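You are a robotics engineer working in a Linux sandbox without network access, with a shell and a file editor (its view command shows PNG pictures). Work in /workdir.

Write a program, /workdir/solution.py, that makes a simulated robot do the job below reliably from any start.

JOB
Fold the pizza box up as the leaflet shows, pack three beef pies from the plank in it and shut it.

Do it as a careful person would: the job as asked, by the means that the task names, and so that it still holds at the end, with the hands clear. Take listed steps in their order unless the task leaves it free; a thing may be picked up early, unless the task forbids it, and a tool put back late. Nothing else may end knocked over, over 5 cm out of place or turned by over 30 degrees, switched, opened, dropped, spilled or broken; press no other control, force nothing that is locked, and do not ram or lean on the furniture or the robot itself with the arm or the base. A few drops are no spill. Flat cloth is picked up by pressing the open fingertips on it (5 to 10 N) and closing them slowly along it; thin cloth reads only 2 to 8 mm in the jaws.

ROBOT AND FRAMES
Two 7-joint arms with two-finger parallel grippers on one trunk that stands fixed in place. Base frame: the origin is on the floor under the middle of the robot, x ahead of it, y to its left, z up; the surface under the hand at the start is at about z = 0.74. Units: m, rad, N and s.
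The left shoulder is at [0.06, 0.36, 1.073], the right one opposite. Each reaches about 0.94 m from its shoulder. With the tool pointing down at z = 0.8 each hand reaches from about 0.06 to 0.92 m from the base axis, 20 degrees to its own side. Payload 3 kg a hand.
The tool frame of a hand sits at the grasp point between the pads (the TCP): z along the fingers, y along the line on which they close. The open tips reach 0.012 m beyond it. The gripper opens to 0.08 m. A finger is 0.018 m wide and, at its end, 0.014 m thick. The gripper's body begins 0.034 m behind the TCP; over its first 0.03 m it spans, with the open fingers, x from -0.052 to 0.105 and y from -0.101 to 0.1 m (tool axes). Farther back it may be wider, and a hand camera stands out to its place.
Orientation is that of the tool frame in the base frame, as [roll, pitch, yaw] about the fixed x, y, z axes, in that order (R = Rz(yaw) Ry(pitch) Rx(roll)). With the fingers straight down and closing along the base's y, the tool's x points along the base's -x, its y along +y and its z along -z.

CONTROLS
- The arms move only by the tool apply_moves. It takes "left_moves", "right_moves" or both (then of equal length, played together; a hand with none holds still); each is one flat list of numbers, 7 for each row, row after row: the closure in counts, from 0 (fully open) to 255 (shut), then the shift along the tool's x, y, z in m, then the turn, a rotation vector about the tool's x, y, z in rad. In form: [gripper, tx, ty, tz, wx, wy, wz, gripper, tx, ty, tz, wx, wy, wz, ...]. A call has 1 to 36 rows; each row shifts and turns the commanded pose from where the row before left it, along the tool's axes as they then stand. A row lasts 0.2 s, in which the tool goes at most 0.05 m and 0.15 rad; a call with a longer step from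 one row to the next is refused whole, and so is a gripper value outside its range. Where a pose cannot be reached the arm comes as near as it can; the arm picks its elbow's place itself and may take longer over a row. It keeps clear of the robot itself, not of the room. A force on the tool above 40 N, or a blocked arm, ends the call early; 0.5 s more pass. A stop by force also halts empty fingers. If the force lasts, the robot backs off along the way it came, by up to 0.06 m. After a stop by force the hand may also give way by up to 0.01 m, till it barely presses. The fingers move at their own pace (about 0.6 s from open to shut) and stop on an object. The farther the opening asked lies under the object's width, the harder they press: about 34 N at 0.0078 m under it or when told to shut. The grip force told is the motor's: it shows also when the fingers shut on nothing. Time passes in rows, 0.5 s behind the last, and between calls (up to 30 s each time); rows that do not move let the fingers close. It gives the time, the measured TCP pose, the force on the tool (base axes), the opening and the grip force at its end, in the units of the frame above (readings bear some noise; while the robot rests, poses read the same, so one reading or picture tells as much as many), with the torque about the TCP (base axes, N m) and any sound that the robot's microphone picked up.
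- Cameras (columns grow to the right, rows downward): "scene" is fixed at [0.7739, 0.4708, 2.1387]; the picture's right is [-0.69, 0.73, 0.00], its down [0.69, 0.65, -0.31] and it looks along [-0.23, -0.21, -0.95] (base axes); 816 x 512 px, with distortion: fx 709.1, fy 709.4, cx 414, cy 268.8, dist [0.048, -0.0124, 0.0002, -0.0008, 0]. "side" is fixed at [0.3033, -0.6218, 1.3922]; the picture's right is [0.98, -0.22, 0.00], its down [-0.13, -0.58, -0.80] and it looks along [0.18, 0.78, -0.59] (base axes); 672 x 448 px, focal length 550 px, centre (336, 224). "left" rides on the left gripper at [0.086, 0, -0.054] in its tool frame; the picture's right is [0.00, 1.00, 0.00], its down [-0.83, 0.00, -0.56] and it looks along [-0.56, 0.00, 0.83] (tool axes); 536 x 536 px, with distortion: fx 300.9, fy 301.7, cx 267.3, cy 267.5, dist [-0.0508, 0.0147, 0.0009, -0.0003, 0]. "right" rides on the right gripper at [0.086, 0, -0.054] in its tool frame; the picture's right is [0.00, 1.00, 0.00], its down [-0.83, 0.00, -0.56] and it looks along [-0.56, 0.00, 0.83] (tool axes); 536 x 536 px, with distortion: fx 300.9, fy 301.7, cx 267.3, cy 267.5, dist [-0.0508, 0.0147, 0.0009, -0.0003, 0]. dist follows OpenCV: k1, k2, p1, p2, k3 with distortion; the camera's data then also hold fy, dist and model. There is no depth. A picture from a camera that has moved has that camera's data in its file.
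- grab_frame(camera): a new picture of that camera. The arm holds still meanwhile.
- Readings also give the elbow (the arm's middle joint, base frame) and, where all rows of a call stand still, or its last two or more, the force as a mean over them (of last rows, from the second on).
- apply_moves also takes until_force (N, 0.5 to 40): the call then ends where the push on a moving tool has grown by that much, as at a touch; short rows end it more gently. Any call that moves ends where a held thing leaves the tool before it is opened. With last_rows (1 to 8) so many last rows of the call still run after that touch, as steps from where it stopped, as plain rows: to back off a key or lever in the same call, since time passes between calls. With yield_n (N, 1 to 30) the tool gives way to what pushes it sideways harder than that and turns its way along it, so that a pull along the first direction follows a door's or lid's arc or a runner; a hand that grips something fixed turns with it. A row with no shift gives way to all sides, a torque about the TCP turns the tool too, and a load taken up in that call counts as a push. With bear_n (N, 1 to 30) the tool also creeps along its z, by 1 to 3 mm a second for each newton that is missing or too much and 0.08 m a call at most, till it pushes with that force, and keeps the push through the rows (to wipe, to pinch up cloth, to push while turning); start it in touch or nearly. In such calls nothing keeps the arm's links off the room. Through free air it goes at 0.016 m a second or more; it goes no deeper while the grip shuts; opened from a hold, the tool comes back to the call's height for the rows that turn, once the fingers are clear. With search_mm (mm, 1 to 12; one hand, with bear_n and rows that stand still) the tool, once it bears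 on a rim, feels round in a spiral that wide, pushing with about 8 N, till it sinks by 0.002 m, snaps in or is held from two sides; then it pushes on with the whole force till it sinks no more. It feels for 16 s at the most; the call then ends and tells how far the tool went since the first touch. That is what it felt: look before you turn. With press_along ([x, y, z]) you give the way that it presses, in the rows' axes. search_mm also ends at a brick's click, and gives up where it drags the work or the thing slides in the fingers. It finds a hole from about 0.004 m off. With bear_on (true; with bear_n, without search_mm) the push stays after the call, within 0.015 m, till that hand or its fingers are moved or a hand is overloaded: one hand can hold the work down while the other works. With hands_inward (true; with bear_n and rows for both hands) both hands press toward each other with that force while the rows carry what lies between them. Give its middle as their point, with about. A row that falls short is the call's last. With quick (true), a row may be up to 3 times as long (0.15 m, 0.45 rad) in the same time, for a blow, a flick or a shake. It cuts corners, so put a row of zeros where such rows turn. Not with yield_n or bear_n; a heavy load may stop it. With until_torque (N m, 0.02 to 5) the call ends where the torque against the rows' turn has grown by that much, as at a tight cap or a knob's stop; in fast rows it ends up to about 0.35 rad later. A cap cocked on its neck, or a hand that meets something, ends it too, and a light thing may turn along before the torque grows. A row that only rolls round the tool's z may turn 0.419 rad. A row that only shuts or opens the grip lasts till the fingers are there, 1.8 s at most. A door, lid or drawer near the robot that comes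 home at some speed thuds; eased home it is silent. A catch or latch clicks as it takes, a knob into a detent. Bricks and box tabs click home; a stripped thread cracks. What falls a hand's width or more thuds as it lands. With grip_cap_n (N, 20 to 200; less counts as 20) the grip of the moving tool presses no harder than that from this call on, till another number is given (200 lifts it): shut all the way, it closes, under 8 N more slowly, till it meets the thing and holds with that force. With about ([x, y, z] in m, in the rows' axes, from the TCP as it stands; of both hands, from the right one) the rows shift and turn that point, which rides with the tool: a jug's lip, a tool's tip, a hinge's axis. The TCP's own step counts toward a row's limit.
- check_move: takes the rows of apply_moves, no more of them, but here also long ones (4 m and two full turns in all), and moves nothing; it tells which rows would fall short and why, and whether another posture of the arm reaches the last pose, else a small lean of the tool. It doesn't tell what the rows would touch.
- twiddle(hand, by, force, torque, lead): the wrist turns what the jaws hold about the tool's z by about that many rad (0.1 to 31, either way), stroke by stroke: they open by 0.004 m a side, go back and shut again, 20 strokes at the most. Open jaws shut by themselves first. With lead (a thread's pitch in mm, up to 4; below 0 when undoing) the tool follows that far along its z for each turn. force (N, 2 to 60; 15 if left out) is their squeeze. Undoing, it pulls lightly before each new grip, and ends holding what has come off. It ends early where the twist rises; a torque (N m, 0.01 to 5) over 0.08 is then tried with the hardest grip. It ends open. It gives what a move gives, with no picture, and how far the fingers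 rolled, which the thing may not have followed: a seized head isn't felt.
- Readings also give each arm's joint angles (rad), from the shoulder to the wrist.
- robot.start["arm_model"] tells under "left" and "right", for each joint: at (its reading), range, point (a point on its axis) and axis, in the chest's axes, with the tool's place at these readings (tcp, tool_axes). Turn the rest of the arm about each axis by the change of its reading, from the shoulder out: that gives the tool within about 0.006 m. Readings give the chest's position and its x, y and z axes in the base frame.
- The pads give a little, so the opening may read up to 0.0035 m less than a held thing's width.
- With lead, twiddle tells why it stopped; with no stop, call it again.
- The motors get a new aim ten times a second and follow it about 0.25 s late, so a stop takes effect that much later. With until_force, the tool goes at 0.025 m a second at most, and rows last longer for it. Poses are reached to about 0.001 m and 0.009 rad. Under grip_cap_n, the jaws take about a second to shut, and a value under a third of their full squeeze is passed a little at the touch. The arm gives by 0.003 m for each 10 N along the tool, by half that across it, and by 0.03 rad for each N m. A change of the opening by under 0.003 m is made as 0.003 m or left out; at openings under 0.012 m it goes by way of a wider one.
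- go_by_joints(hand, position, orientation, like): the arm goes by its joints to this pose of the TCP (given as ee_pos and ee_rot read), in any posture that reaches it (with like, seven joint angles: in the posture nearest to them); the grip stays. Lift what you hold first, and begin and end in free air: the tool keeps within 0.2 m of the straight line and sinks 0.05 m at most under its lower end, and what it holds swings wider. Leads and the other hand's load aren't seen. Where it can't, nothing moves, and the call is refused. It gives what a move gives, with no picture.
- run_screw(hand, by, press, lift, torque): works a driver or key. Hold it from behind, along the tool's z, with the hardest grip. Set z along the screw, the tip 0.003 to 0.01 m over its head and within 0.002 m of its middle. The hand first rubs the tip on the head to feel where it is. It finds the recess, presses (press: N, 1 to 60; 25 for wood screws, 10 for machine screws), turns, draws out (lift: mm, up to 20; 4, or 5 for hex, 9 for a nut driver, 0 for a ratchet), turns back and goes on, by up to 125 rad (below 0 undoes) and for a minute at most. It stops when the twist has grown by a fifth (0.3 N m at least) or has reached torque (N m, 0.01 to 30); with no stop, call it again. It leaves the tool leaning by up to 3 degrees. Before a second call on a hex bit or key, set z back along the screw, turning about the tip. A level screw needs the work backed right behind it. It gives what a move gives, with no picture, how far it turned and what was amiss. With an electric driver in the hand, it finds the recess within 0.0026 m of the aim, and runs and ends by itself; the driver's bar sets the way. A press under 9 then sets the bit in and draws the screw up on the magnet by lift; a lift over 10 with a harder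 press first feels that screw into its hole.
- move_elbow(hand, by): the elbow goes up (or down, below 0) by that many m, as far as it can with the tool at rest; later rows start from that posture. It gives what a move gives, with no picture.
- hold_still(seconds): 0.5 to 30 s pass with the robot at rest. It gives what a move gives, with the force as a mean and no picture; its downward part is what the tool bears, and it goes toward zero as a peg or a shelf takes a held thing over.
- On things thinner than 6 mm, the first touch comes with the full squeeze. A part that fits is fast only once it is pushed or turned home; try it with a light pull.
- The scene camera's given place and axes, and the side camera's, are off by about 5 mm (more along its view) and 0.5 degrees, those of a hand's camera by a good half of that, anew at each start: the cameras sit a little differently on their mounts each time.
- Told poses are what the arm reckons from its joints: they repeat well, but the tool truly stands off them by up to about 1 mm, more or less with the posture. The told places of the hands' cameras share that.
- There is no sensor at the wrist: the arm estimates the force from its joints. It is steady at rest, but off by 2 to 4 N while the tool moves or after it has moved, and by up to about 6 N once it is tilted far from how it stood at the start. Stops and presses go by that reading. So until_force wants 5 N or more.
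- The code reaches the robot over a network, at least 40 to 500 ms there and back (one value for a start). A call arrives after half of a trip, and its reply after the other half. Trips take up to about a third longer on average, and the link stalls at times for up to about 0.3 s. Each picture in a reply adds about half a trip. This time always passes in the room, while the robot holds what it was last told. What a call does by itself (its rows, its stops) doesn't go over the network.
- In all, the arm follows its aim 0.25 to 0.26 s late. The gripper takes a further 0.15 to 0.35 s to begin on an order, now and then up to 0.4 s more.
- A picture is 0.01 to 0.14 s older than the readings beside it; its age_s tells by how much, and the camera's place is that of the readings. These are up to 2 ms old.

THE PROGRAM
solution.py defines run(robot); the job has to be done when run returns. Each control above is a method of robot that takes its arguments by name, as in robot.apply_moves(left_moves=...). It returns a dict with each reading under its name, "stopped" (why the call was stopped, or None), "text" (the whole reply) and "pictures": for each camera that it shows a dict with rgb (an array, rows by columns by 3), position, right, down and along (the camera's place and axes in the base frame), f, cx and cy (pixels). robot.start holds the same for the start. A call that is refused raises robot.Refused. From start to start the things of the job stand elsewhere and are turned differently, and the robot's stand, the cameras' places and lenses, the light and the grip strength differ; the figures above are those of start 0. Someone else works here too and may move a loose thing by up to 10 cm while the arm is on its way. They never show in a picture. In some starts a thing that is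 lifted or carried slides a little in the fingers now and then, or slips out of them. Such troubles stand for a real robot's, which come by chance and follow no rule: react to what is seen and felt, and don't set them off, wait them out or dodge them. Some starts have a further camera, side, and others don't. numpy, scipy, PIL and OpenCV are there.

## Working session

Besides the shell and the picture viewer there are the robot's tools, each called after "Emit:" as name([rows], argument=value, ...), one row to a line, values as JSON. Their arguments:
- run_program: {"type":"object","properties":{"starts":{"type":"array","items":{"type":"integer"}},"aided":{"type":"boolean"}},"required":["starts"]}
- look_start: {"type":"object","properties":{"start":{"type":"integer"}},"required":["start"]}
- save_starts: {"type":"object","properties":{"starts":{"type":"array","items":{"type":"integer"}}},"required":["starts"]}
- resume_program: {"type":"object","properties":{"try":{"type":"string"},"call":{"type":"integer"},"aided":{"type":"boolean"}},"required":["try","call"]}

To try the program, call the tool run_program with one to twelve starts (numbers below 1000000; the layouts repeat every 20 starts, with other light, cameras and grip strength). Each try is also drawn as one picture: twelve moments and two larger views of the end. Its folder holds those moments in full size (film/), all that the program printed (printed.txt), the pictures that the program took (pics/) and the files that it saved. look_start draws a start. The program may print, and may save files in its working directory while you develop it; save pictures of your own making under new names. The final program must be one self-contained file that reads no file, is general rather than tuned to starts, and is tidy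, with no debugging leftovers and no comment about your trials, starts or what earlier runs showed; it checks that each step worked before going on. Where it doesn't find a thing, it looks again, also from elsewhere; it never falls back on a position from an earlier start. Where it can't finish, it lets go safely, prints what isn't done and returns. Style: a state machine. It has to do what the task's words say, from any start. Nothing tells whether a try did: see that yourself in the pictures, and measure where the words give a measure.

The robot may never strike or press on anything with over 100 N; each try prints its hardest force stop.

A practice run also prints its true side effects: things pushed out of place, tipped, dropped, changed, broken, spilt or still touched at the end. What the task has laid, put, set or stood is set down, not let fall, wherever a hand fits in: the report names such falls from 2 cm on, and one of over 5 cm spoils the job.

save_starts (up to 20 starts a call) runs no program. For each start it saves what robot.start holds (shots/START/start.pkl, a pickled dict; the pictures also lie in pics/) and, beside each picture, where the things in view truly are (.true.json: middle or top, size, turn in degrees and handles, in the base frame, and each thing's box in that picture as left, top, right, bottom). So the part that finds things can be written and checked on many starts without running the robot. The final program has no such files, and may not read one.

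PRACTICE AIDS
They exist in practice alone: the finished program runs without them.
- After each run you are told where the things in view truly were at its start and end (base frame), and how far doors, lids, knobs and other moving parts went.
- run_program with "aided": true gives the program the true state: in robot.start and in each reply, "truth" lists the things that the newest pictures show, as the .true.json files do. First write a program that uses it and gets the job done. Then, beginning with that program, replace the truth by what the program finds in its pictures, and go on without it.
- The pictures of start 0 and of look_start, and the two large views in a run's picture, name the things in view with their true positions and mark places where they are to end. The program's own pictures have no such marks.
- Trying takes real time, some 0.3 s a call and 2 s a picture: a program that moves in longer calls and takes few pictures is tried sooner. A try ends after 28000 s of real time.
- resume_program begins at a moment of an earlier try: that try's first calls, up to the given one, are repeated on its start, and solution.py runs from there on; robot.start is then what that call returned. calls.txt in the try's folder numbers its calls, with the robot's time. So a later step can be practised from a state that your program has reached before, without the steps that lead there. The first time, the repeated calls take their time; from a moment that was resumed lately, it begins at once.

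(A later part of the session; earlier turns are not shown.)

```bash
cd /workdir; ls; wc -l src/*; cat src/a_head.py src/b_arms.py
```

```text
__pycache__
dev
pics
runs
shots
solution.py
src
start0
summ.py
   73 src/a_head.py
  171 src/b_arms.py
  396 src/e_fold.py
  210 src/f_job.py
   88 src/x_truth.py
  938 total
"""Fold a pizza box as its leaflet shows, pack three pies in it and shut it.

Lengths are in mm and angles in degrees. The box frame has its origin on the table under the middle of the
box's floor, u across the box (away from the robot), v toward the front wall and z up.
"""
import re

import cv2
import numpy as np
from scipy.spatial.transform import Rotation

HANDS = ('left', 'right')
SHOULDER = {'left': (60.0, 360.0), 'right': (60.0, -360.0)}
TABLE_Z = 740.0
UP = np.array([0.0, 0.0, 1.0])
TIP = 12.0              # the fingertips reach this far beyond the TCP
FINGER_HALF = 9.0       # half the width of a finger
FINGER_THICK = 14.0

CARD = 3.0
SIDE_HINGE, SIDE_DEPTH = 91.5, 47.5
EAR_HINGE = 93.2
WALL_HINGE, WALL_HEIGHT = 96.5, 48.3
TOP_WIDTH, INNER_DEPTH = 6.7, 45.0
LID_LENGTH = 183.2
WING_HINGE, WING_DEPTH = 87.1, 38.0
FLAP_DEPTH = 37.5
FLAP_HINGE = WALL_HINGE + WALL_HEIGHT + LID_LENGTH
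SIDE = {1: 'far', -1: 'near'}
END = {1: 'front', -1: 'back'}


def vec(*values):
    return np.array(values, float)


def sin(angle):
    return np.sin(np.radians(angle))


def cos(angle):
    return np.cos(np.radians(angle))


def turn(rotation_vector):
    """The matrix of a rotation vector given in degrees."""
    return Rotation.from_rotvec(np.radians(rotation_vector)).as_matrix()


def tool(yaw, lean=(0, 0)):
    """Fingers down. At yaw 0 the camera is on the robot's side; the wrist leans toward (u, v) by `lean`."""
    return turn((-lean[1], lean[0], 0)) @ turn((0, 0, yaw)) @ np.diag([-1.0, 1.0, -1.0])


class Trouble(Exception):
    """A step could not go on as planned."""


class Frame:
    """A place and heading on the table."""

    def __init__(self, x=0.0, y=0.0, heading=0.0):
        self.origin = vec(x, y, TABLE_Z)
        self.heading = heading
        self.axes = turn((0, 0, heading))

    def to_base(self, points):
        return np.asarray(points, float) @ self.axes.T + self.origin

    def from_base(self, points):
        return (np.asarray(points, float) - self.origin) @ self.axes


class Arms:
    """Moves the hands through waypoints (place, orientation, opening) given in a frame on the table.

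    A waypoint may leave out its last entries or hold None: these stay as they are.
    """

    def __init__(self, robot):
        self.robot = robot
        self.reply = robot.start
        self.frame = Frame()
        self.clicks = 0
        self.aim = {hand: self.measured(hand) for hand in HANDS}
        self.opening = {hand: min(80.0, self.width(hand)) for hand in HANDS}
        self.trail = {hand: [] for hand in HANDS}       # the poses passed since the hand was last in free air

    def measured(self, hand):
        return (1000 * vec(*self.reply[hand + '_ee_pos']),
                Rotation.from_euler('xyz', self.reply[hand + '_ee_rot']).as_matrix())

    def place(self, hand):
        return self.frame.from_base(self.measured(hand)[0])

    def aimed(self, hand):
        place, axes = self.aim[hand]
        return self.frame.from_base(place), self.frame.axes.T @ axes

    def give(self, hand):
        """How far the hand is pushed off its aim."""
        return self.place(hand) - self.aimed(hand)[0]

    def width(self, hand):
        return 1000 * self.reply[hand + '_grip_width']

    def grip_force(self, hand):
        return self.reply[hand + '_gripper_force']

    def _take(self, reply):
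        self.reply = reply
        heard = [line for line in reply['text'].splitlines() if 'heard' in line]
        self.clicks += sum(line.count('click') for line in heard)

    def _filled(self, hand, way):
        (place, axes), opening, full = self.aim[hand], self.opening[hand], []
        for point in [way] if isinstance(way, tuple) else way:
            p, r, w = point + (None,) * (3 - len(point))
            place = place if p is None else self.frame.to_base(p)
            axes = axes if r is None else self.frame.axes @ r
            opening = opening if w is None else w
            full.append((place, axes, opening))
        return full

    def move(self, ways, step=40.0, swing=7.5):
        """Play the hands' ways together, in rows of at most `step` mm and `swing` degrees."""
        ways = {hand: self._filled(hand, way) for hand, way in ways.items()}
        poses = {hand: [self.aim[hand] + (self.opening[hand],)] for hand in ways}
        for index in range(max(map(len, ways.values()))):
            legs = {}
            for hand, way in ways.items():
                (p0, r0, _), (p1, r1, opening) = poses[hand][-1], way[min(index, len(way) - 1)]
                legs[hand] = p0, r0, p1 - p0, Rotation.from_matrix(r0.T @ r1).as_rotvec(degrees=True), opening
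            size = max(max(np.linalg.norm(leg[2]) / step, np.linalg.norm(leg[3]) / swing) for leg in legs.values())
            count = max(1, int(np.ceil(size - 1e-6)))
            for hand, (p0, r0, shift, spin, opening) in legs.items():
                poses[hand] += [(p0 + shift * k / count, r0 @ turn(spin * k / count), opening)
                                for k in range(1, count + 1)]
        for first in range(0, len(next(iter(poses.values()))) - 1, 36):
            self._play({hand: chain[first:first + 37] for hand, chain in poses.items()})

    def _play(self, chains):
        rows = {}
        for hand, chain in chains.items():
            rows[hand + '_moves'] = [
                float(value) for (p0, r0, _), (p1, r1, opening) in zip(chain, chain[1:])
                for value in (round(255 * (1 - opening / 80)), *(r0.T @ (p1 - p0) / 1000),
                              *Rotation.from_matrix(r0.T @ r1).as_rotvec())]
        self._take(self.robot.apply_moves(**rows))
        why = self.reply['stopped'] or ('out of reach' if 'out of reach' in self.reply['text'] else None)
        for hand, chain in chains.items():
            self.aim[hand] = self.measured(hand) if why else chain[-1][:2]
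            reached = np.argmin([np.linalg.norm(pose[0] - self.aim[hand][0]) for pose in chain]) if why else len(chain) - 1
            self.opening[hand] = chain[reached][2]
            self.trail[hand] += chain[:reached]
        if why and 'left the tool' not in why:
            raise Trouble(why)
        if why and len(chain) > 2:      # a light touch sets this stop off too; the eyes tell what is held
            row = min(max(2, int(re.search(r'row (\d+)', why + ' row 2').group(1))), len(chain) - 1)
            self.move({hand: self._waypoints(chain[row:]) for hand, chain in chains.items()})

    def _waypoints(self, poses):
        return [(self.frame.from_base(place), self.frame.axes.T @ axes, opening) for place, axes, opening in poses]

    def fly(self, ways, **pace):
        """Move through free air, and reckon on from where the hands arrive."""
        try:
            self.move(ways, **pace)
        finally:
            for hand in ways:
                self.trail[hand] = []
        for hand in ways:
            place, axes = self.measured(hand)
            astray = Rotation.from_matrix(axes.T @ self.aim[hand][1]).magnitude() > 0.015
            self.aim[hand] = place, axes if astray else self.aim[hand][1]

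    def trust_heights(self):
        for hand, (place, axes) in self.aim.items():
            self.aim[hand] = vec(*place[:2], self.measured(hand)[0][2]), axes

    def back_out(self, distance=15):
        """Retrace the last bit of the hands' ways, to take the load off."""
        ways = {}
        for hand, trail in self.trail.items():
            far = [i for i, pose in enumerate(trail) if np.linalg.norm(pose[0] - self.aim[hand][0]) > distance]
            way = trail[far[-1] if far else 0:][::-1]
            if way:
                ways[hand] = self._waypoints(way)
        if ways:
            self.fly(ways)

    def grip(self, hand, opening):
        self.move({hand: [(None, None, opening)] * 4})

    def wait(self, seconds):
        self._take(self.robot.hold_still(seconds=seconds))

    def elbow_aside(self, hand):
        reach = self.measured(hand)[0][:2] - SHOULDER[hand]
        elbow = 1000 * vec(*self.reply[hand + '_elbow'][:2]) - SHOULDER[hand]
        return abs(reach[0] * elbow[1] - reach[1] * elbow[0]) / np.linalg.norm(reach)

    def lift_elbows(self):
        """Bring back elbows that have swung aside, where they could meet the room."""
        for hand in HANDS:
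            if self.elbow_aside(hand) > 70:
                self._take(self.robot.move_elbow(hand=hand, by=0.3))
                self.aim[hand] = self.measured(hand)
            if self.elbow_aside(hand) > 150 and self.place(hand)[2] > 200:
                place, axes = self.measured(hand)
                mirror, reach = (-1 if hand == 'left' else 1), place[:2] - SHOULDER[hand]
                bearing, yaw = np.arctan2(reach[1], reach[0]), np.arctan2(-axes[0, 1], axes[1, 1])
                like = [mirror * bearing, 0, 0, 2.3, 0, 0.9, mirror * (bearing - yaw)]
                try:
                    self._take(self.robot.go_by_joints(hand=hand, position=list(place / 1000), like=like,
                                                       orientation=self.reply[hand + '_ee_rot']))
                except self.robot.Refused:
                    continue
                self.aim[hand] = self.measured(hand)

    def press(self, hand, u, v, axes, opening, depth, hover=110):
        """Set the fingertips on flat card and aim `depth` below it."""
        corners = [(x, y, TIP) for x in (-FINGER_HALF, FINGER_HALF)
                   for y in (-opening / 2 - FINGER_THICK, opening / 2 + FINGER_THICK)]
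        touch = CARD - min((axes @ corner)[2] for corner in corners)
        self.fly({hand: [(vec(u, v, hover), axes, opening), (vec(u, v, touch + 8),), (vec(u, v, touch + 3),)]})
        self.move({hand: (vec(u, v, touch - depth),)}, step=2.5)
        if abs(self.give(hand)[2] - depth) > 3.5:
            raise Trouble('the fingertips did not come down on flat card')

    def feel_table(self, poses):
        """Touch the table at waypoints that are reckoned to lie on it; tells how much higher each hand finds it."""
        self.fly({hand: [(place + height * UP, *rest) for height in (70, 8, 3, 3)] for hand, (place, *rest) in poses.items()})
        self.move({hand: [(pose[0] - 2.5 * UP,)] * 2 for hand, pose in poses.items()}, step=3)
        level = {hand: self.give(hand)[2] - 2.5 for hand in poses}
        if max(map(abs, level.values())) > 1.8:
            raise Trouble('a finger did not come down on the bare table')
        return level

    def rise(self, hand, height=110):
        place, _ = self.aimed(hand)
        self.fly({hand: [(place + 6 * UP,), (place + 14 * UP,), (vec(*place[:2], max(height, place[2] + 14)),)]})
```

```bash
cd /workdir; cat src/e_fold.py
```

```text
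class Crease:
    """A crease that lies on the table, with a flap of the given depth beyond it."""

    def __init__(self, hinge, outward, depth):
        self.hinge, self.outward, self.depth = vec(*hinge, 0), vec(*outward, 0), depth

    def tool(self, yaw, lean_out=0):
        return tool(yaw, lean_out * self.outward[:2])

    def finger(self, out, height, axes):
        """The waypoint that puts the fingers' lower edge, on the side that faces the crease, at this spot."""
        edge = vec(-FINGER_HALF * np.sign((axes.T @ self.outward)[0]), 0, TIP)
        return self.hinge + out * self.outward + height * UP - axes @ edge, axes

    def push_spot(self, angle, lead, below_rim=11):
        """Where that edge pushes the flap when it stands at `angle`; `lead` is how far it aims into the card."""
        s, c, half = sin(angle), cos(angle), CARD / 2
        if angle < 90:
            drop = np.interp(angle, (20, 60), (8, below_rim))
            return self.depth * c + half * s - lead, max(2.0, half + self.depth * s - half * c - drop)
        reach = self.depth - below_rim
        return reach * c + (half - lead) * s, half + reach * s - (half - lead) * c


def lid_point(back, lid, along, off=0.0):
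    """The point `along` the lid from its hinge and `off` its middle plane, inward, at these two crease angles."""
    def way(angle):
        return vec(0, -cos(angle), sin(angle))
    return vec(0, -WALL_HINGE, CARD / 2) + WALL_HEIGHT * way(back) + along * way(back + lid) + off * way(back + lid + 90)


def inner_wall_point(front, top, inner, along):
    """(v, z) of a point on the inner wall's outer face."""
    def way(angle):
        return vec(cos(angle), sin(angle))
    heading = front + top + inner
    return (vec(WALL_HINGE, CARD / 2) + WALL_HEIGHT * way(front) + TOP_WIDTH * way(front + top)
            + along * way(heading) + CARD / 2 * way(heading - 90))


class Folder:
    """The hand movements that fold the card. Creases spring back by about half, so most are bent too far."""

    SKIM = 0.8      # height of a fingertip that is to catch the edge of flat card

    def __init__(self, arms):
        self.arms = arms

    def slide(self, goal):
        """Cage two opposite corners of the flat card between the fingertips and slide it to `goal`."""
        arms, here = self.arms, self.arms.frame
        side, yaw = (1, 53) if here.heading > -12 else (-1, 127)
        corner = Crease((-70.5 * side, -FLAP_HINGE - FLAP_DEPTH), (-0.6 * side, -0.8), 0)

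        def cage(clear, height, frame=here):
            poses = {'left': (vec(side * (97.5 + 0.7 * clear), 166.5 + 0.7 * clear, TIP + height), tool(0), 0),
                     'right': corner.finger(clear - 13, height, corner.tool(yaw, -14)) + (36,)}
            return {hand: (here.from_base(frame.to_base(place)), here.axes.T @ frame.axes @ axes, opening)
                    for hand, (place, axes, opening) in poses.items()}

        def through(*poses):
            return {hand: [pose[hand] for pose in poses] for hand in HANDS}

        arms.fly(through(cage(10, 100), cage(10, 9), cage(10, 4), cage(10, 4)))
        arms.move(through(cage(10, 0.5), cage(10, 0.5)))
        if max(arms.give(hand)[2] for hand in HANDS) > 1.8:
            raise Trouble('a finger came down on the card')
        arms.move(through(cage(10, 1.6), cage(4, 1.6), cage(0, 1.6)))
        travel = max(np.linalg.norm(cage(0, 0, goal)[hand][0] - cage(0, 0)[hand][0]) for hand in HANDS)
        try:
            for share in np.r_[np.arange(12, travel, 36) / travel, 1]:
                arms.trust_heights()
                frame = Frame(*(here.origin + share * (goal.origin - here.origin))[:2],
                              here.heading + share * (goal.heading - here.heading))
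                arms.move(cage(0, 1.6, frame), step=6)
        finally:
            free = {hand: arms.aimed(hand)[0] + cage(10, 0.5, frame)[hand][0] - cage(0, 0, frame)[hand][0] for hand in HANDS}
            arms.fly({hand: [(place,), (place,), (place + 8 * UP,), (place + 50 * UP,)] for hand, place in free.items()})
        arms.frame = goal

    def buckle(self, creases, squeeze, top):
        """Squeeze the flat card between both hands and lift its edges, so that both flaps start to fold."""
        arms = self.arms
        axes = {hand: crease.tool(0, -6) for hand, crease in creases.items()}
        depth = next(iter(creases.values())).depth

        def through(spots):
            return {hand: [crease.finger(out, height + level[hand], axes[hand]) for out, height in spots(hand)]
                    for hand, crease in creases.items()}

        def up_when_pushed(hand):
            return creases[hand].outward[0]

        level = arms.feel_table({hand: crease.finger(depth + 5, 0, axes[hand]) + (40,) for hand, crease in creases.items()})
        arms.move(through(lambda hand: [(depth + 5, self.SKIM + 0.4)] * 2 + [
            (depth - inward, self.SKIM + rise - up_when_pushed(hand) * offset)
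            for inward, rise, offset in ((-1, 0, 0), (1, 0, 0), (3, 0.2, 0.5), (4, 1.5, 1), (5, 3, 1))]))
        give = {hand: arms.give(hand) for hand in creases}
        out = {hand: give[hand] @ crease.outward for hand, crease in creases.items()}
        mean_out = np.mean(list(out.values()))
        if not 2.5 < mean_out < 9.5:
            raise Trouble('the fingers did not meet both edges of the card')

        def arc(hand):
            for angle, share in ((5, .75), (7, .9), (10, 1), (10, 1), (13, 1), (13, 1), (17, 1), (21, .95),
                                 (21, .95), (26, .85), (33, .75), (top, .65)):
                scale = share * squeeze / mean_out
                radius = depth - 5 + out[hand] * (1 - scale)
                yield radius * cos(angle), self.SKIM + radius * sin(angle) - scale * give[hand][2]
            yield from ((depth * cos(top), depth * sin(top)), (depth * cos(25) + 3, depth * sin(25)), (depth + 8, 12))

        arms.move(through(arc))

    def lift_edge(self, hand, crease, yaw, top, bite=6.0):
        """Start a fold with one hand: press the finger against the card's edge and lift it by friction."""
        arms, depth, axes = self.arms, crease.depth, crease.tool(yaw, -4)

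        def through(spots):
            return {hand: [crease.finger(out, height + level[hand], axes) for out, height in spots]}

        level = arms.feel_table({hand: crease.finger(depth + 5, 0, axes) + (20,)})
        arms.move(through([(depth + 5, self.SKIM + 0.4)] * 2 + [
            (depth - inward, self.SKIM + rise) for inward, rise in ((-1, 0), (1, 0), (3, 0), (bite - 1, .5), (bite, 2.5))]))
        radius = depth - bite
        arms.move(through([(radius * cos(a), self.SKIM + radius * sin(a)) for a in np.linspace(7, top, 9)]
                          + [(depth * cos(top), depth * sin(top)),
                             (depth * cos(top - 15) + 3, depth * sin(top - 15)), (depth + 7, 13)]))

    @staticmethod
    def bend_way(crease, start, top, lead, axes_at, count=None):
        angles = np.linspace(start, top, count or int((top - start) / 8) + 2)
        return [crease.finger(*crease.push_spot(a, np.interp(a, (start, start + 14), (min(1, lead), lead))), axes_at(a))
                for a in angles]

    @staticmethod
    def release_way(crease, top, axes_at):
        rest = 0.6 * top - 4
        angles = np.arange(top, rest - 25, -15)
        way = [crease.finger(*crease.push_spot(a, -3), axes_at(a)) for a in angles]
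        return way + [(way[-1][0] + 6 * crease.outward,)]

    def fold_sides(self, angle):
        """Bend both side walls far over at once; pushing at the same height, the hands back each other."""
        arms, top, sign = self.arms, 136, {'left': 1, 'right': -1}
        creases = {hand: Crease((s * SIDE_HINGE, 0), (s, 0), SIDE_DEPTH) for hand, s in sign.items()}
        stands = {hand: min(75, angle[SIDE[s] + ' side']) for hand, s in sign.items()}
        self.line_up(creases, 0)
        if min(stands.values()) < 10:
            self.buckle(creases, 11.7, 40)
            stands = {hand: max(a, 14) for hand, a in stands.items()}

        def lean(hand):
            return lambda a: creases[hand].tool(0, np.interp(a, (80, 125), (0, 25 if hand == 'left' else 16)))

        arms.fly({hand: crease.finger(SIDE_DEPTH + 7, crease.push_spot(stands[hand], 0)[1], tool(0)) + (40,)
                  for hand, crease in creases.items()})
        arms.move({hand: self.bend_way(crease, stands[hand], 85, 3, lean(hand), 11) + self.bend_way(crease, 60, top, 3, lean(hand), 13)[5:]
                   for hand, crease in creases.items()})
        arms.wait(7)
        arms.fly({hand: self.release_way(crease, top, lean(hand)) for hand, crease in creases.items()})
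        self.fall_out(creases)

    def line_up(self, creases, v, height=120):
        """Bring one hand behind the other, each over its flap."""
        self.arms.fly({hand: [(vec(crease.outward[0] * out, v + shift * (1 if hand == 'left' else -1), z), tool(0))
                              for out, shift, z in ((90, 130, height + 40), (140, 70, height + 20), (150, 20, height))]
                       for hand, crease in creases.items()})

    def fall_out(self, creases, height=110):
        ways = {}
        for hand, crease in creases.items():
            v = self.arms.aimed(hand)[0][1]
            u = crease.outward[0] * 152
            aside = 1 if hand == 'left' else -1
            ways[hand] = [(vec(u, v, self.arms.aimed(hand)[0][2] + 15), tool(0)), (vec(u, v, height),),
                          (vec(u * 0.92, v + 70 * aside, height + 20),), (vec(u * 0.6, v + 130 * aside, height + 40),)]
        self.arms.fly(ways)
        self.arms.lift_elbows()

    def fold_ears(self, end, sides):
        """Sweep the ears at one end inward, far over, while the other hand holds the card down at the other end.

        The finger rises with the ear, which hangs on a leaning wall; held low, the ear would snag on the floor.
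        """
        arms, top = self.arms, 160
        hand, holder = ('left', 'right') if end > 0 else ('right', 'left')
        arms.fly({hand: (vec(0, end * 190, 140), tool(0), 0), holder: (vec(0, -end * 175, 140), tool(end * 90), 80)})
        arms.press(holder, 0, -end * 175, tool(end * 90), 80, 9)
        for side in sides:
            axes = tool(0, (6 * side, 0))
            hinge = vec(side * 93, end * EAR_HINGE, 16) - axes @ (0, 0, TIP)

            def spot(angle, clear=0):
                along = vec(-side * sin(angle), end * cos(angle), 0)
                normal = vec(side * cos(angle), end * sin(angle), 0)
                radius = np.interp(angle, (0, 20, 45, 70, 90, 115, 150), (56, 58, 54, 48, 46, 46, 44))
                beside = CARD / 2 + 9 * abs(normal[0]) + 16 * abs(normal[1]) + clear
                return hinge + radius * along + beside * normal + 8 * sin(angle) * UP

            arms.fly({hand: [(vec(*spot(0, 16)[:2], 90), axes), (spot(0, 16),)]})
            arms.move({hand: [(spot(a),) for a in np.linspace(0, top, 16)]})
            arms.wait(4)
            arms.fly({hand: [(spot(a),) for a in np.linspace(top, 70, 6)] + [(vec(*spot(70)[:2], 90),)]})
        arms.fly({hand: (vec(0, end * 190, 120), tool(0))})
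        arms.rise(holder)

    def raise_front(self, angle):
        """Curl the front panels up, from their free edge inward."""
        arms = self.arms
        arms.fly({'left': (vec(0, 210, 140), tool(-90), 20), 'right': (vec(0, -90, 140), tool(0), 20)})
        arms.press('right', 0, -72, tool(0, (8, 0)), 20, 9)
        wall = Crease((0, WALL_HINGE), (0, 1), 86)
        inner = Crease((0, WALL_HINGE + WALL_HEIGHT + TOP_WIDTH), (0, 1), INNER_DEPTH)
        axes, start = wall.tool(-90, -4), angle['front'] + angle['top'] + angle['inner']
        if start < 9:
            self.lift_edge('left', Crease((0, 147), (0, 1), 49), -90, 50, bite=5.5)

        def spot(angle):
            return wall.finger(wall.depth * cos(angle), CARD / 2 + wall.depth * sin(angle) - 13, axes)

        arms.fly({'left': [wall.finger(106, 15, axes), wall.finger(102.5, 2.5, axes)]})
        arms.move({'left': self.bend_way(inner, np.clip(start, 12, 30), 55, 3, lambda a: axes)
                   + [spot(a) for a in np.arange(34, 101, 6)]})
        arms.wait(3)
        arms.fly({'left': [spot(a) for a in np.arange(90, 40, -12)] + [(vec(0, 190, 120),)]})
        arms.rise('right')

    def roll_front(self, angle):
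        """Roll the inner wall over the front ears, and end with the fingers astride the double wall.

        A fingertip runs over the narrow top strip, for both its creases have to bend alike. The right hand
        bears on the back ears meanwhile: that holds the box and sets the side walls upright.
        """
        arms = self.arms

        def on_ears(height, opening):
            return vec(0, -EAR_HINGE, height + TIP), tool(90), opening

        def leading(v, height):
            return vec(0, v + FINGER_THICK + 11.5, height + TIP), tool(0), 23

        arms.fly({'left': (vec(0, 215, 140), tool(0), 23), 'right': on_ears(125, 80)})
        arms.fly({'right': [on_ears(100, 80), on_ears(54, 80)]})
        arms.move({'right': [on_ears(*spot) for spot in ((47, 80), (44, 74), (41, 68), (38, 62), (34, 62), (31, 62))
                             for _ in range(3)]})
        now = vec(angle['front'], angle['top'], angle['inner'])
        if now[1] + now[2] < 72:
            way = [inner_wall_point(*(now + k * vec(90 - now[0], 12, 12)), 12) for k in np.linspace(0, 1, 6)]
            way += [(80, 59), (76, 55.5)]
        else:
            way = [(WALL_HINGE + WALL_HEIGHT * cos(a) + 1, WALL_HEIGHT * sin(a) - 12) for a in np.linspace(now[0], 90, 4)]
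            way += [(94, 40), (92, 50), (88, 56), (80, 55)]
        arms.fly({'left': [leading(way[0][0] + 30, 110), leading(way[0][0] + 22, way[0][1] - 3)]})
        arms.move({'left': [leading(*spot) for spot in way + [(72, 50), (72, 50), (66, 50), (69, 50), (69, 50)]]}, step=6)
        arms.move({'left': [leading(*spot) for spot in ((69, 42), (68, 36), (66, 30), (62, 20), (61, 9))]}, step=3)
        arms.rise('right')

    def straddle_front(self):
        self.arms.fly({'left': [(vec(0, EAR_HINGE, 120), tool(0), 60), (vec(0, EAR_HINGE - 5, 30),)]})

    def seat_tabs(self, count):
        """Pinch the double wall lightly and press it down with the palm until so many tabs have clicked home."""
        arms, goal = self.arms, self.arms.clicks + count
        for opening, height in ((8, 13), (8, 3), (8, -1), (8, -4), (4, 13), (4, 3), (4, -2), (4, -5)):
            if arms.clicks < goal:
                arms.move({'left': [(vec(0, EAR_HINGE, height + TIP), None, opening)] * (6 if height > 10 else 3)}, step=5)
        arms.move({'left': [(vec(0, EAR_HINGE, 14 + TIP), None, opening) for opening in (14, 14, 30, 30, 70, 70, 70)]})
        arms.fly({'left': (vec(0, EAR_HINGE, 120),)})

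    def fold_wings(self, angle):
        """Fold both wings just upright: their spring against the side walls is what keeps the lid shut."""
        arms, v = self.arms, -240
        sign = {'left': -1, 'right': 1}
        creases = {hand: Crease((s * WING_HINGE, v), (s, 0), WING_DEPTH) for hand, s in sign.items()}
        stands = {hand: angle[SIDE[s] + ' wing'] for hand, s in sign.items()}
        self.line_up(creases, v)
        if min(stands.values()) < 10:
            self.buckle(creases, 13.7, 45)
            stands = {hand: max(a, 16) for hand, a in stands.items()}
        ways = {'before': {}, 'fold': {}, 'after': {}}
        for hand, crease in creases.items():
            axes, start = crease.tool(0, 4), stands[hand]
            spots = [crease.push_spot(a, np.interp(a, (start, start + 14), (1, 4))) for a in np.linspace(start, 62, 8)]
            ways['before'][hand] = crease.finger(WING_DEPTH + 6, spots[0][1], axes) + (40,)
            ways['fold'][hand] = [crease.finger(*spot, axes) for spot in spots + [(10, 20), (5, 17), (1, 14), (-2, 12), (-3, 12)]]
            ways['after'][hand] = [crease.finger(*spot, axes) for spot in ((3, 14), (12, 20), (24, 20), (WING_DEPTH + 6, 20))]
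        arms.fly(ways['before'])
        arms.move(ways['fold'])
        arms.fly(ways['after'])
        self.fall_out(creases)

    def fold_flap(self, start):
        """Bend the flap right over, so that it rests a little past upright and slips in behind the front wall."""
        arms, top = self.arms, 168
        crease = Crease((0, -FLAP_HINGE), (0, -1), FLAP_DEPTH)
        arms.fly({'left': (vec(0, -120, 150), tool(-90), 80), 'right': (vec(0, -380, 140), tool(90), 20)})
        arms.press('left', 0, -180, tool(-90, (0, 6)), 80, 9)
        if start < 10:
            self.lift_edge('right', crease, 90, 48)
            start = 16
        axes = crease.tool(90, 6)
        out, height = crease.push_spot(start, 1)
        arms.fly({'right': [crease.finger(FLAP_DEPTH + 6, height + 1, axes), crease.finger(out + 3, height, axes)]})
        arms.move({'right': self.bend_way(crease, start, top, 3, lambda a: axes)})
        arms.wait(6)
        arms.fly({'right': self.release_way(crease, top, lambda a: axes)})
        arms.rise('right', 120)
        arms.rise('left', 140)

    def hold_tray(self):
        self.arms.fly({'left': (vec(0, 36, 150), tool(-90), 80)})
        self.arms.press('left', 0, 36, tool(-90, (0, 11)), 80, 6)

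    def start_lid(self, flap):
        """Take the lid by its flap and lift it until it no longer falls back flat."""
        arms, top = self.arms, 52

        def pinch(angle, flex=0.0):
            heading = angle + min(flap, 100) - flex
            return lid_point(angle, 0, LID_LENGTH) + 24 * vec(0, -cos(heading), sin(heading)), tool(0, (0, heading - 90))

        arms.fly({'right': (vec(0, -322, 120), tool(0), 36)})
        self.hold_tray()
        arms.fly({'right': [(pinch(0)[0] + (0, 5, 45), pinch(0)[1]), pinch(0)]})
        arms.grip('right', 0)
        if not 1 < arms.width('right') < 6:
            raise Trouble('the flap is not between the fingers')
        arms.move({'right': [pinch(a, min(a / 2, 8)) for a in np.linspace(3, top, 13)]})
        arms.wait(3)
        arms.move({'right': [pinch(a, 8 * (a - 24) / (top - 24)) for a in np.linspace(top, 24, 6)]})
        arms.grip('right', 36)
        place, axes = arms.aimed('right')
        arms.fly({'right': [(place - 45 * axes[:, 2],), (vec(0, -320, 190), tool(0))]})
        arms.rise('left', 140)

    def raise_lid(self, start):
        """Push the lid up from behind until the back wall stands."""
        arms, lean, top = self.arms, 20, 97
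        axes = tool(90, (0, -lean))

        def behind(angle, clear=0.0):
            inset = np.interp(angle, (10, 45), (11, 22))
            on_face = angle < 90 - lean
            bend = np.interp(angle, (20, 40), (0, 8)) + max(0, angle - 90)
            touch = lid_point(min(angle, 90), bend, LID_LENGTH - (0 if on_face else inset), -CARD / 2)
            return touch - (0, clear, 0) - axes @ (-FINGER_HALF, 0, TIP - (inset if on_face else 0)), axes, 0

        first = behind(start - 1, 14)[0]
        arms.fly({'right': (vec(0, first[1] - 30, first[2] + 110), axes, 0)})
        self.hold_tray()
        arms.fly({'right': [(first + (0, -20, 0),), (first,)]})
        arms.move({'right': [behind(a) for a in np.linspace(start, top, 20)]})
        arms.wait(6)
        arms.fly({'right': [behind(a, 4) for a in np.linspace(top, 40, 7)]})
        arms.fly({'right': [(arms.aimed('right')[0] + (0, -50, 20),), (vec(0, -340, 270), tool(30))]})
        arms.rise('left', 140)

    def shut_lid(self, angle):
        """Hold both wings in and swing the lid down until they are well inside the side walls.

        The tray is drawn forward on the way: its drag on the table keeps the back wall upright.
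        """
        arms, along, off, held, drag, end = self.arms, 150, 24, 83, 62, 77
        sign = {'left': -1, 'right': 1}
        back, lid = angle['back'], angle['lid']
        wings = {hand: angle[SIDE[s] + ' wing'] for hand, s in sign.items()}
        creases = {hand: Crease((0, 0), (s, 0), 0) for hand, s in sign.items()}

        def beside(hand, out, back, lid, wing=90, ahead=0.0, above=0.0):
            point = lid_point(back, lid, along, off - WING_DEPTH * (1 - sin(wing))) + (0, ahead, above)
            place, axes = creases[hand].finger(out, 0, creases[hand].tool(0, 14))
            return place + point, axes, 0

        def rim(wing):
            return WING_HINGE + CARD / 2 + WING_DEPTH * cos(wing)

        self.line_up(creases, lid_point(back, lid, along, off)[1], 260)
        arms.fly({hand: [beside(hand, 138, back, lid, above=60), beside(hand, rim(wing) + 8, back, lid, wing)]
                  for hand, wing in wings.items()})
        arms.move({hand: [beside(hand, rim(w) - 3 - 3 * k / 8, back, lid, w) for k, w in enumerate(np.linspace(wing, 90, 9))]
                   + [beside(hand, held, back, lid)] for hand, wing in wings.items()})
        swing = ([(b, np.interp(b, (back, 90), (lid, 22)), 0) for b in np.linspace(back, 90, 10)[1:]]
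                 + [(90, 22 + k, 7.5 * k) for k in range(1, 7)]
                 + [(90, l, np.interp(l, (28, 55, end), (45, drag - 3, drag))) for l in np.linspace(28, end, 16)[1:]])
        arms.move({hand: [beside(hand, held, b, l, ahead=ahead) for b, l, ahead in swing] for hand in HANDS})
        arms.move({hand: [beside(hand, out, 90, end, ahead=drag) for out in (86, 90, 96, 104, 115)] for hand in HANDS})
        self.fall_out(creases, 150)

    def press_lid(self):
        arms = self.arms
        arms.fly({'left': [(vec(0, 60, 170), tool(0), 40), (vec(0, 60, 115),)]})
        arms.move({'left': (vec(0, 60, 59.5),)}, step=4)
        arms.wait(4)
        arms.rise('left', 150)
```

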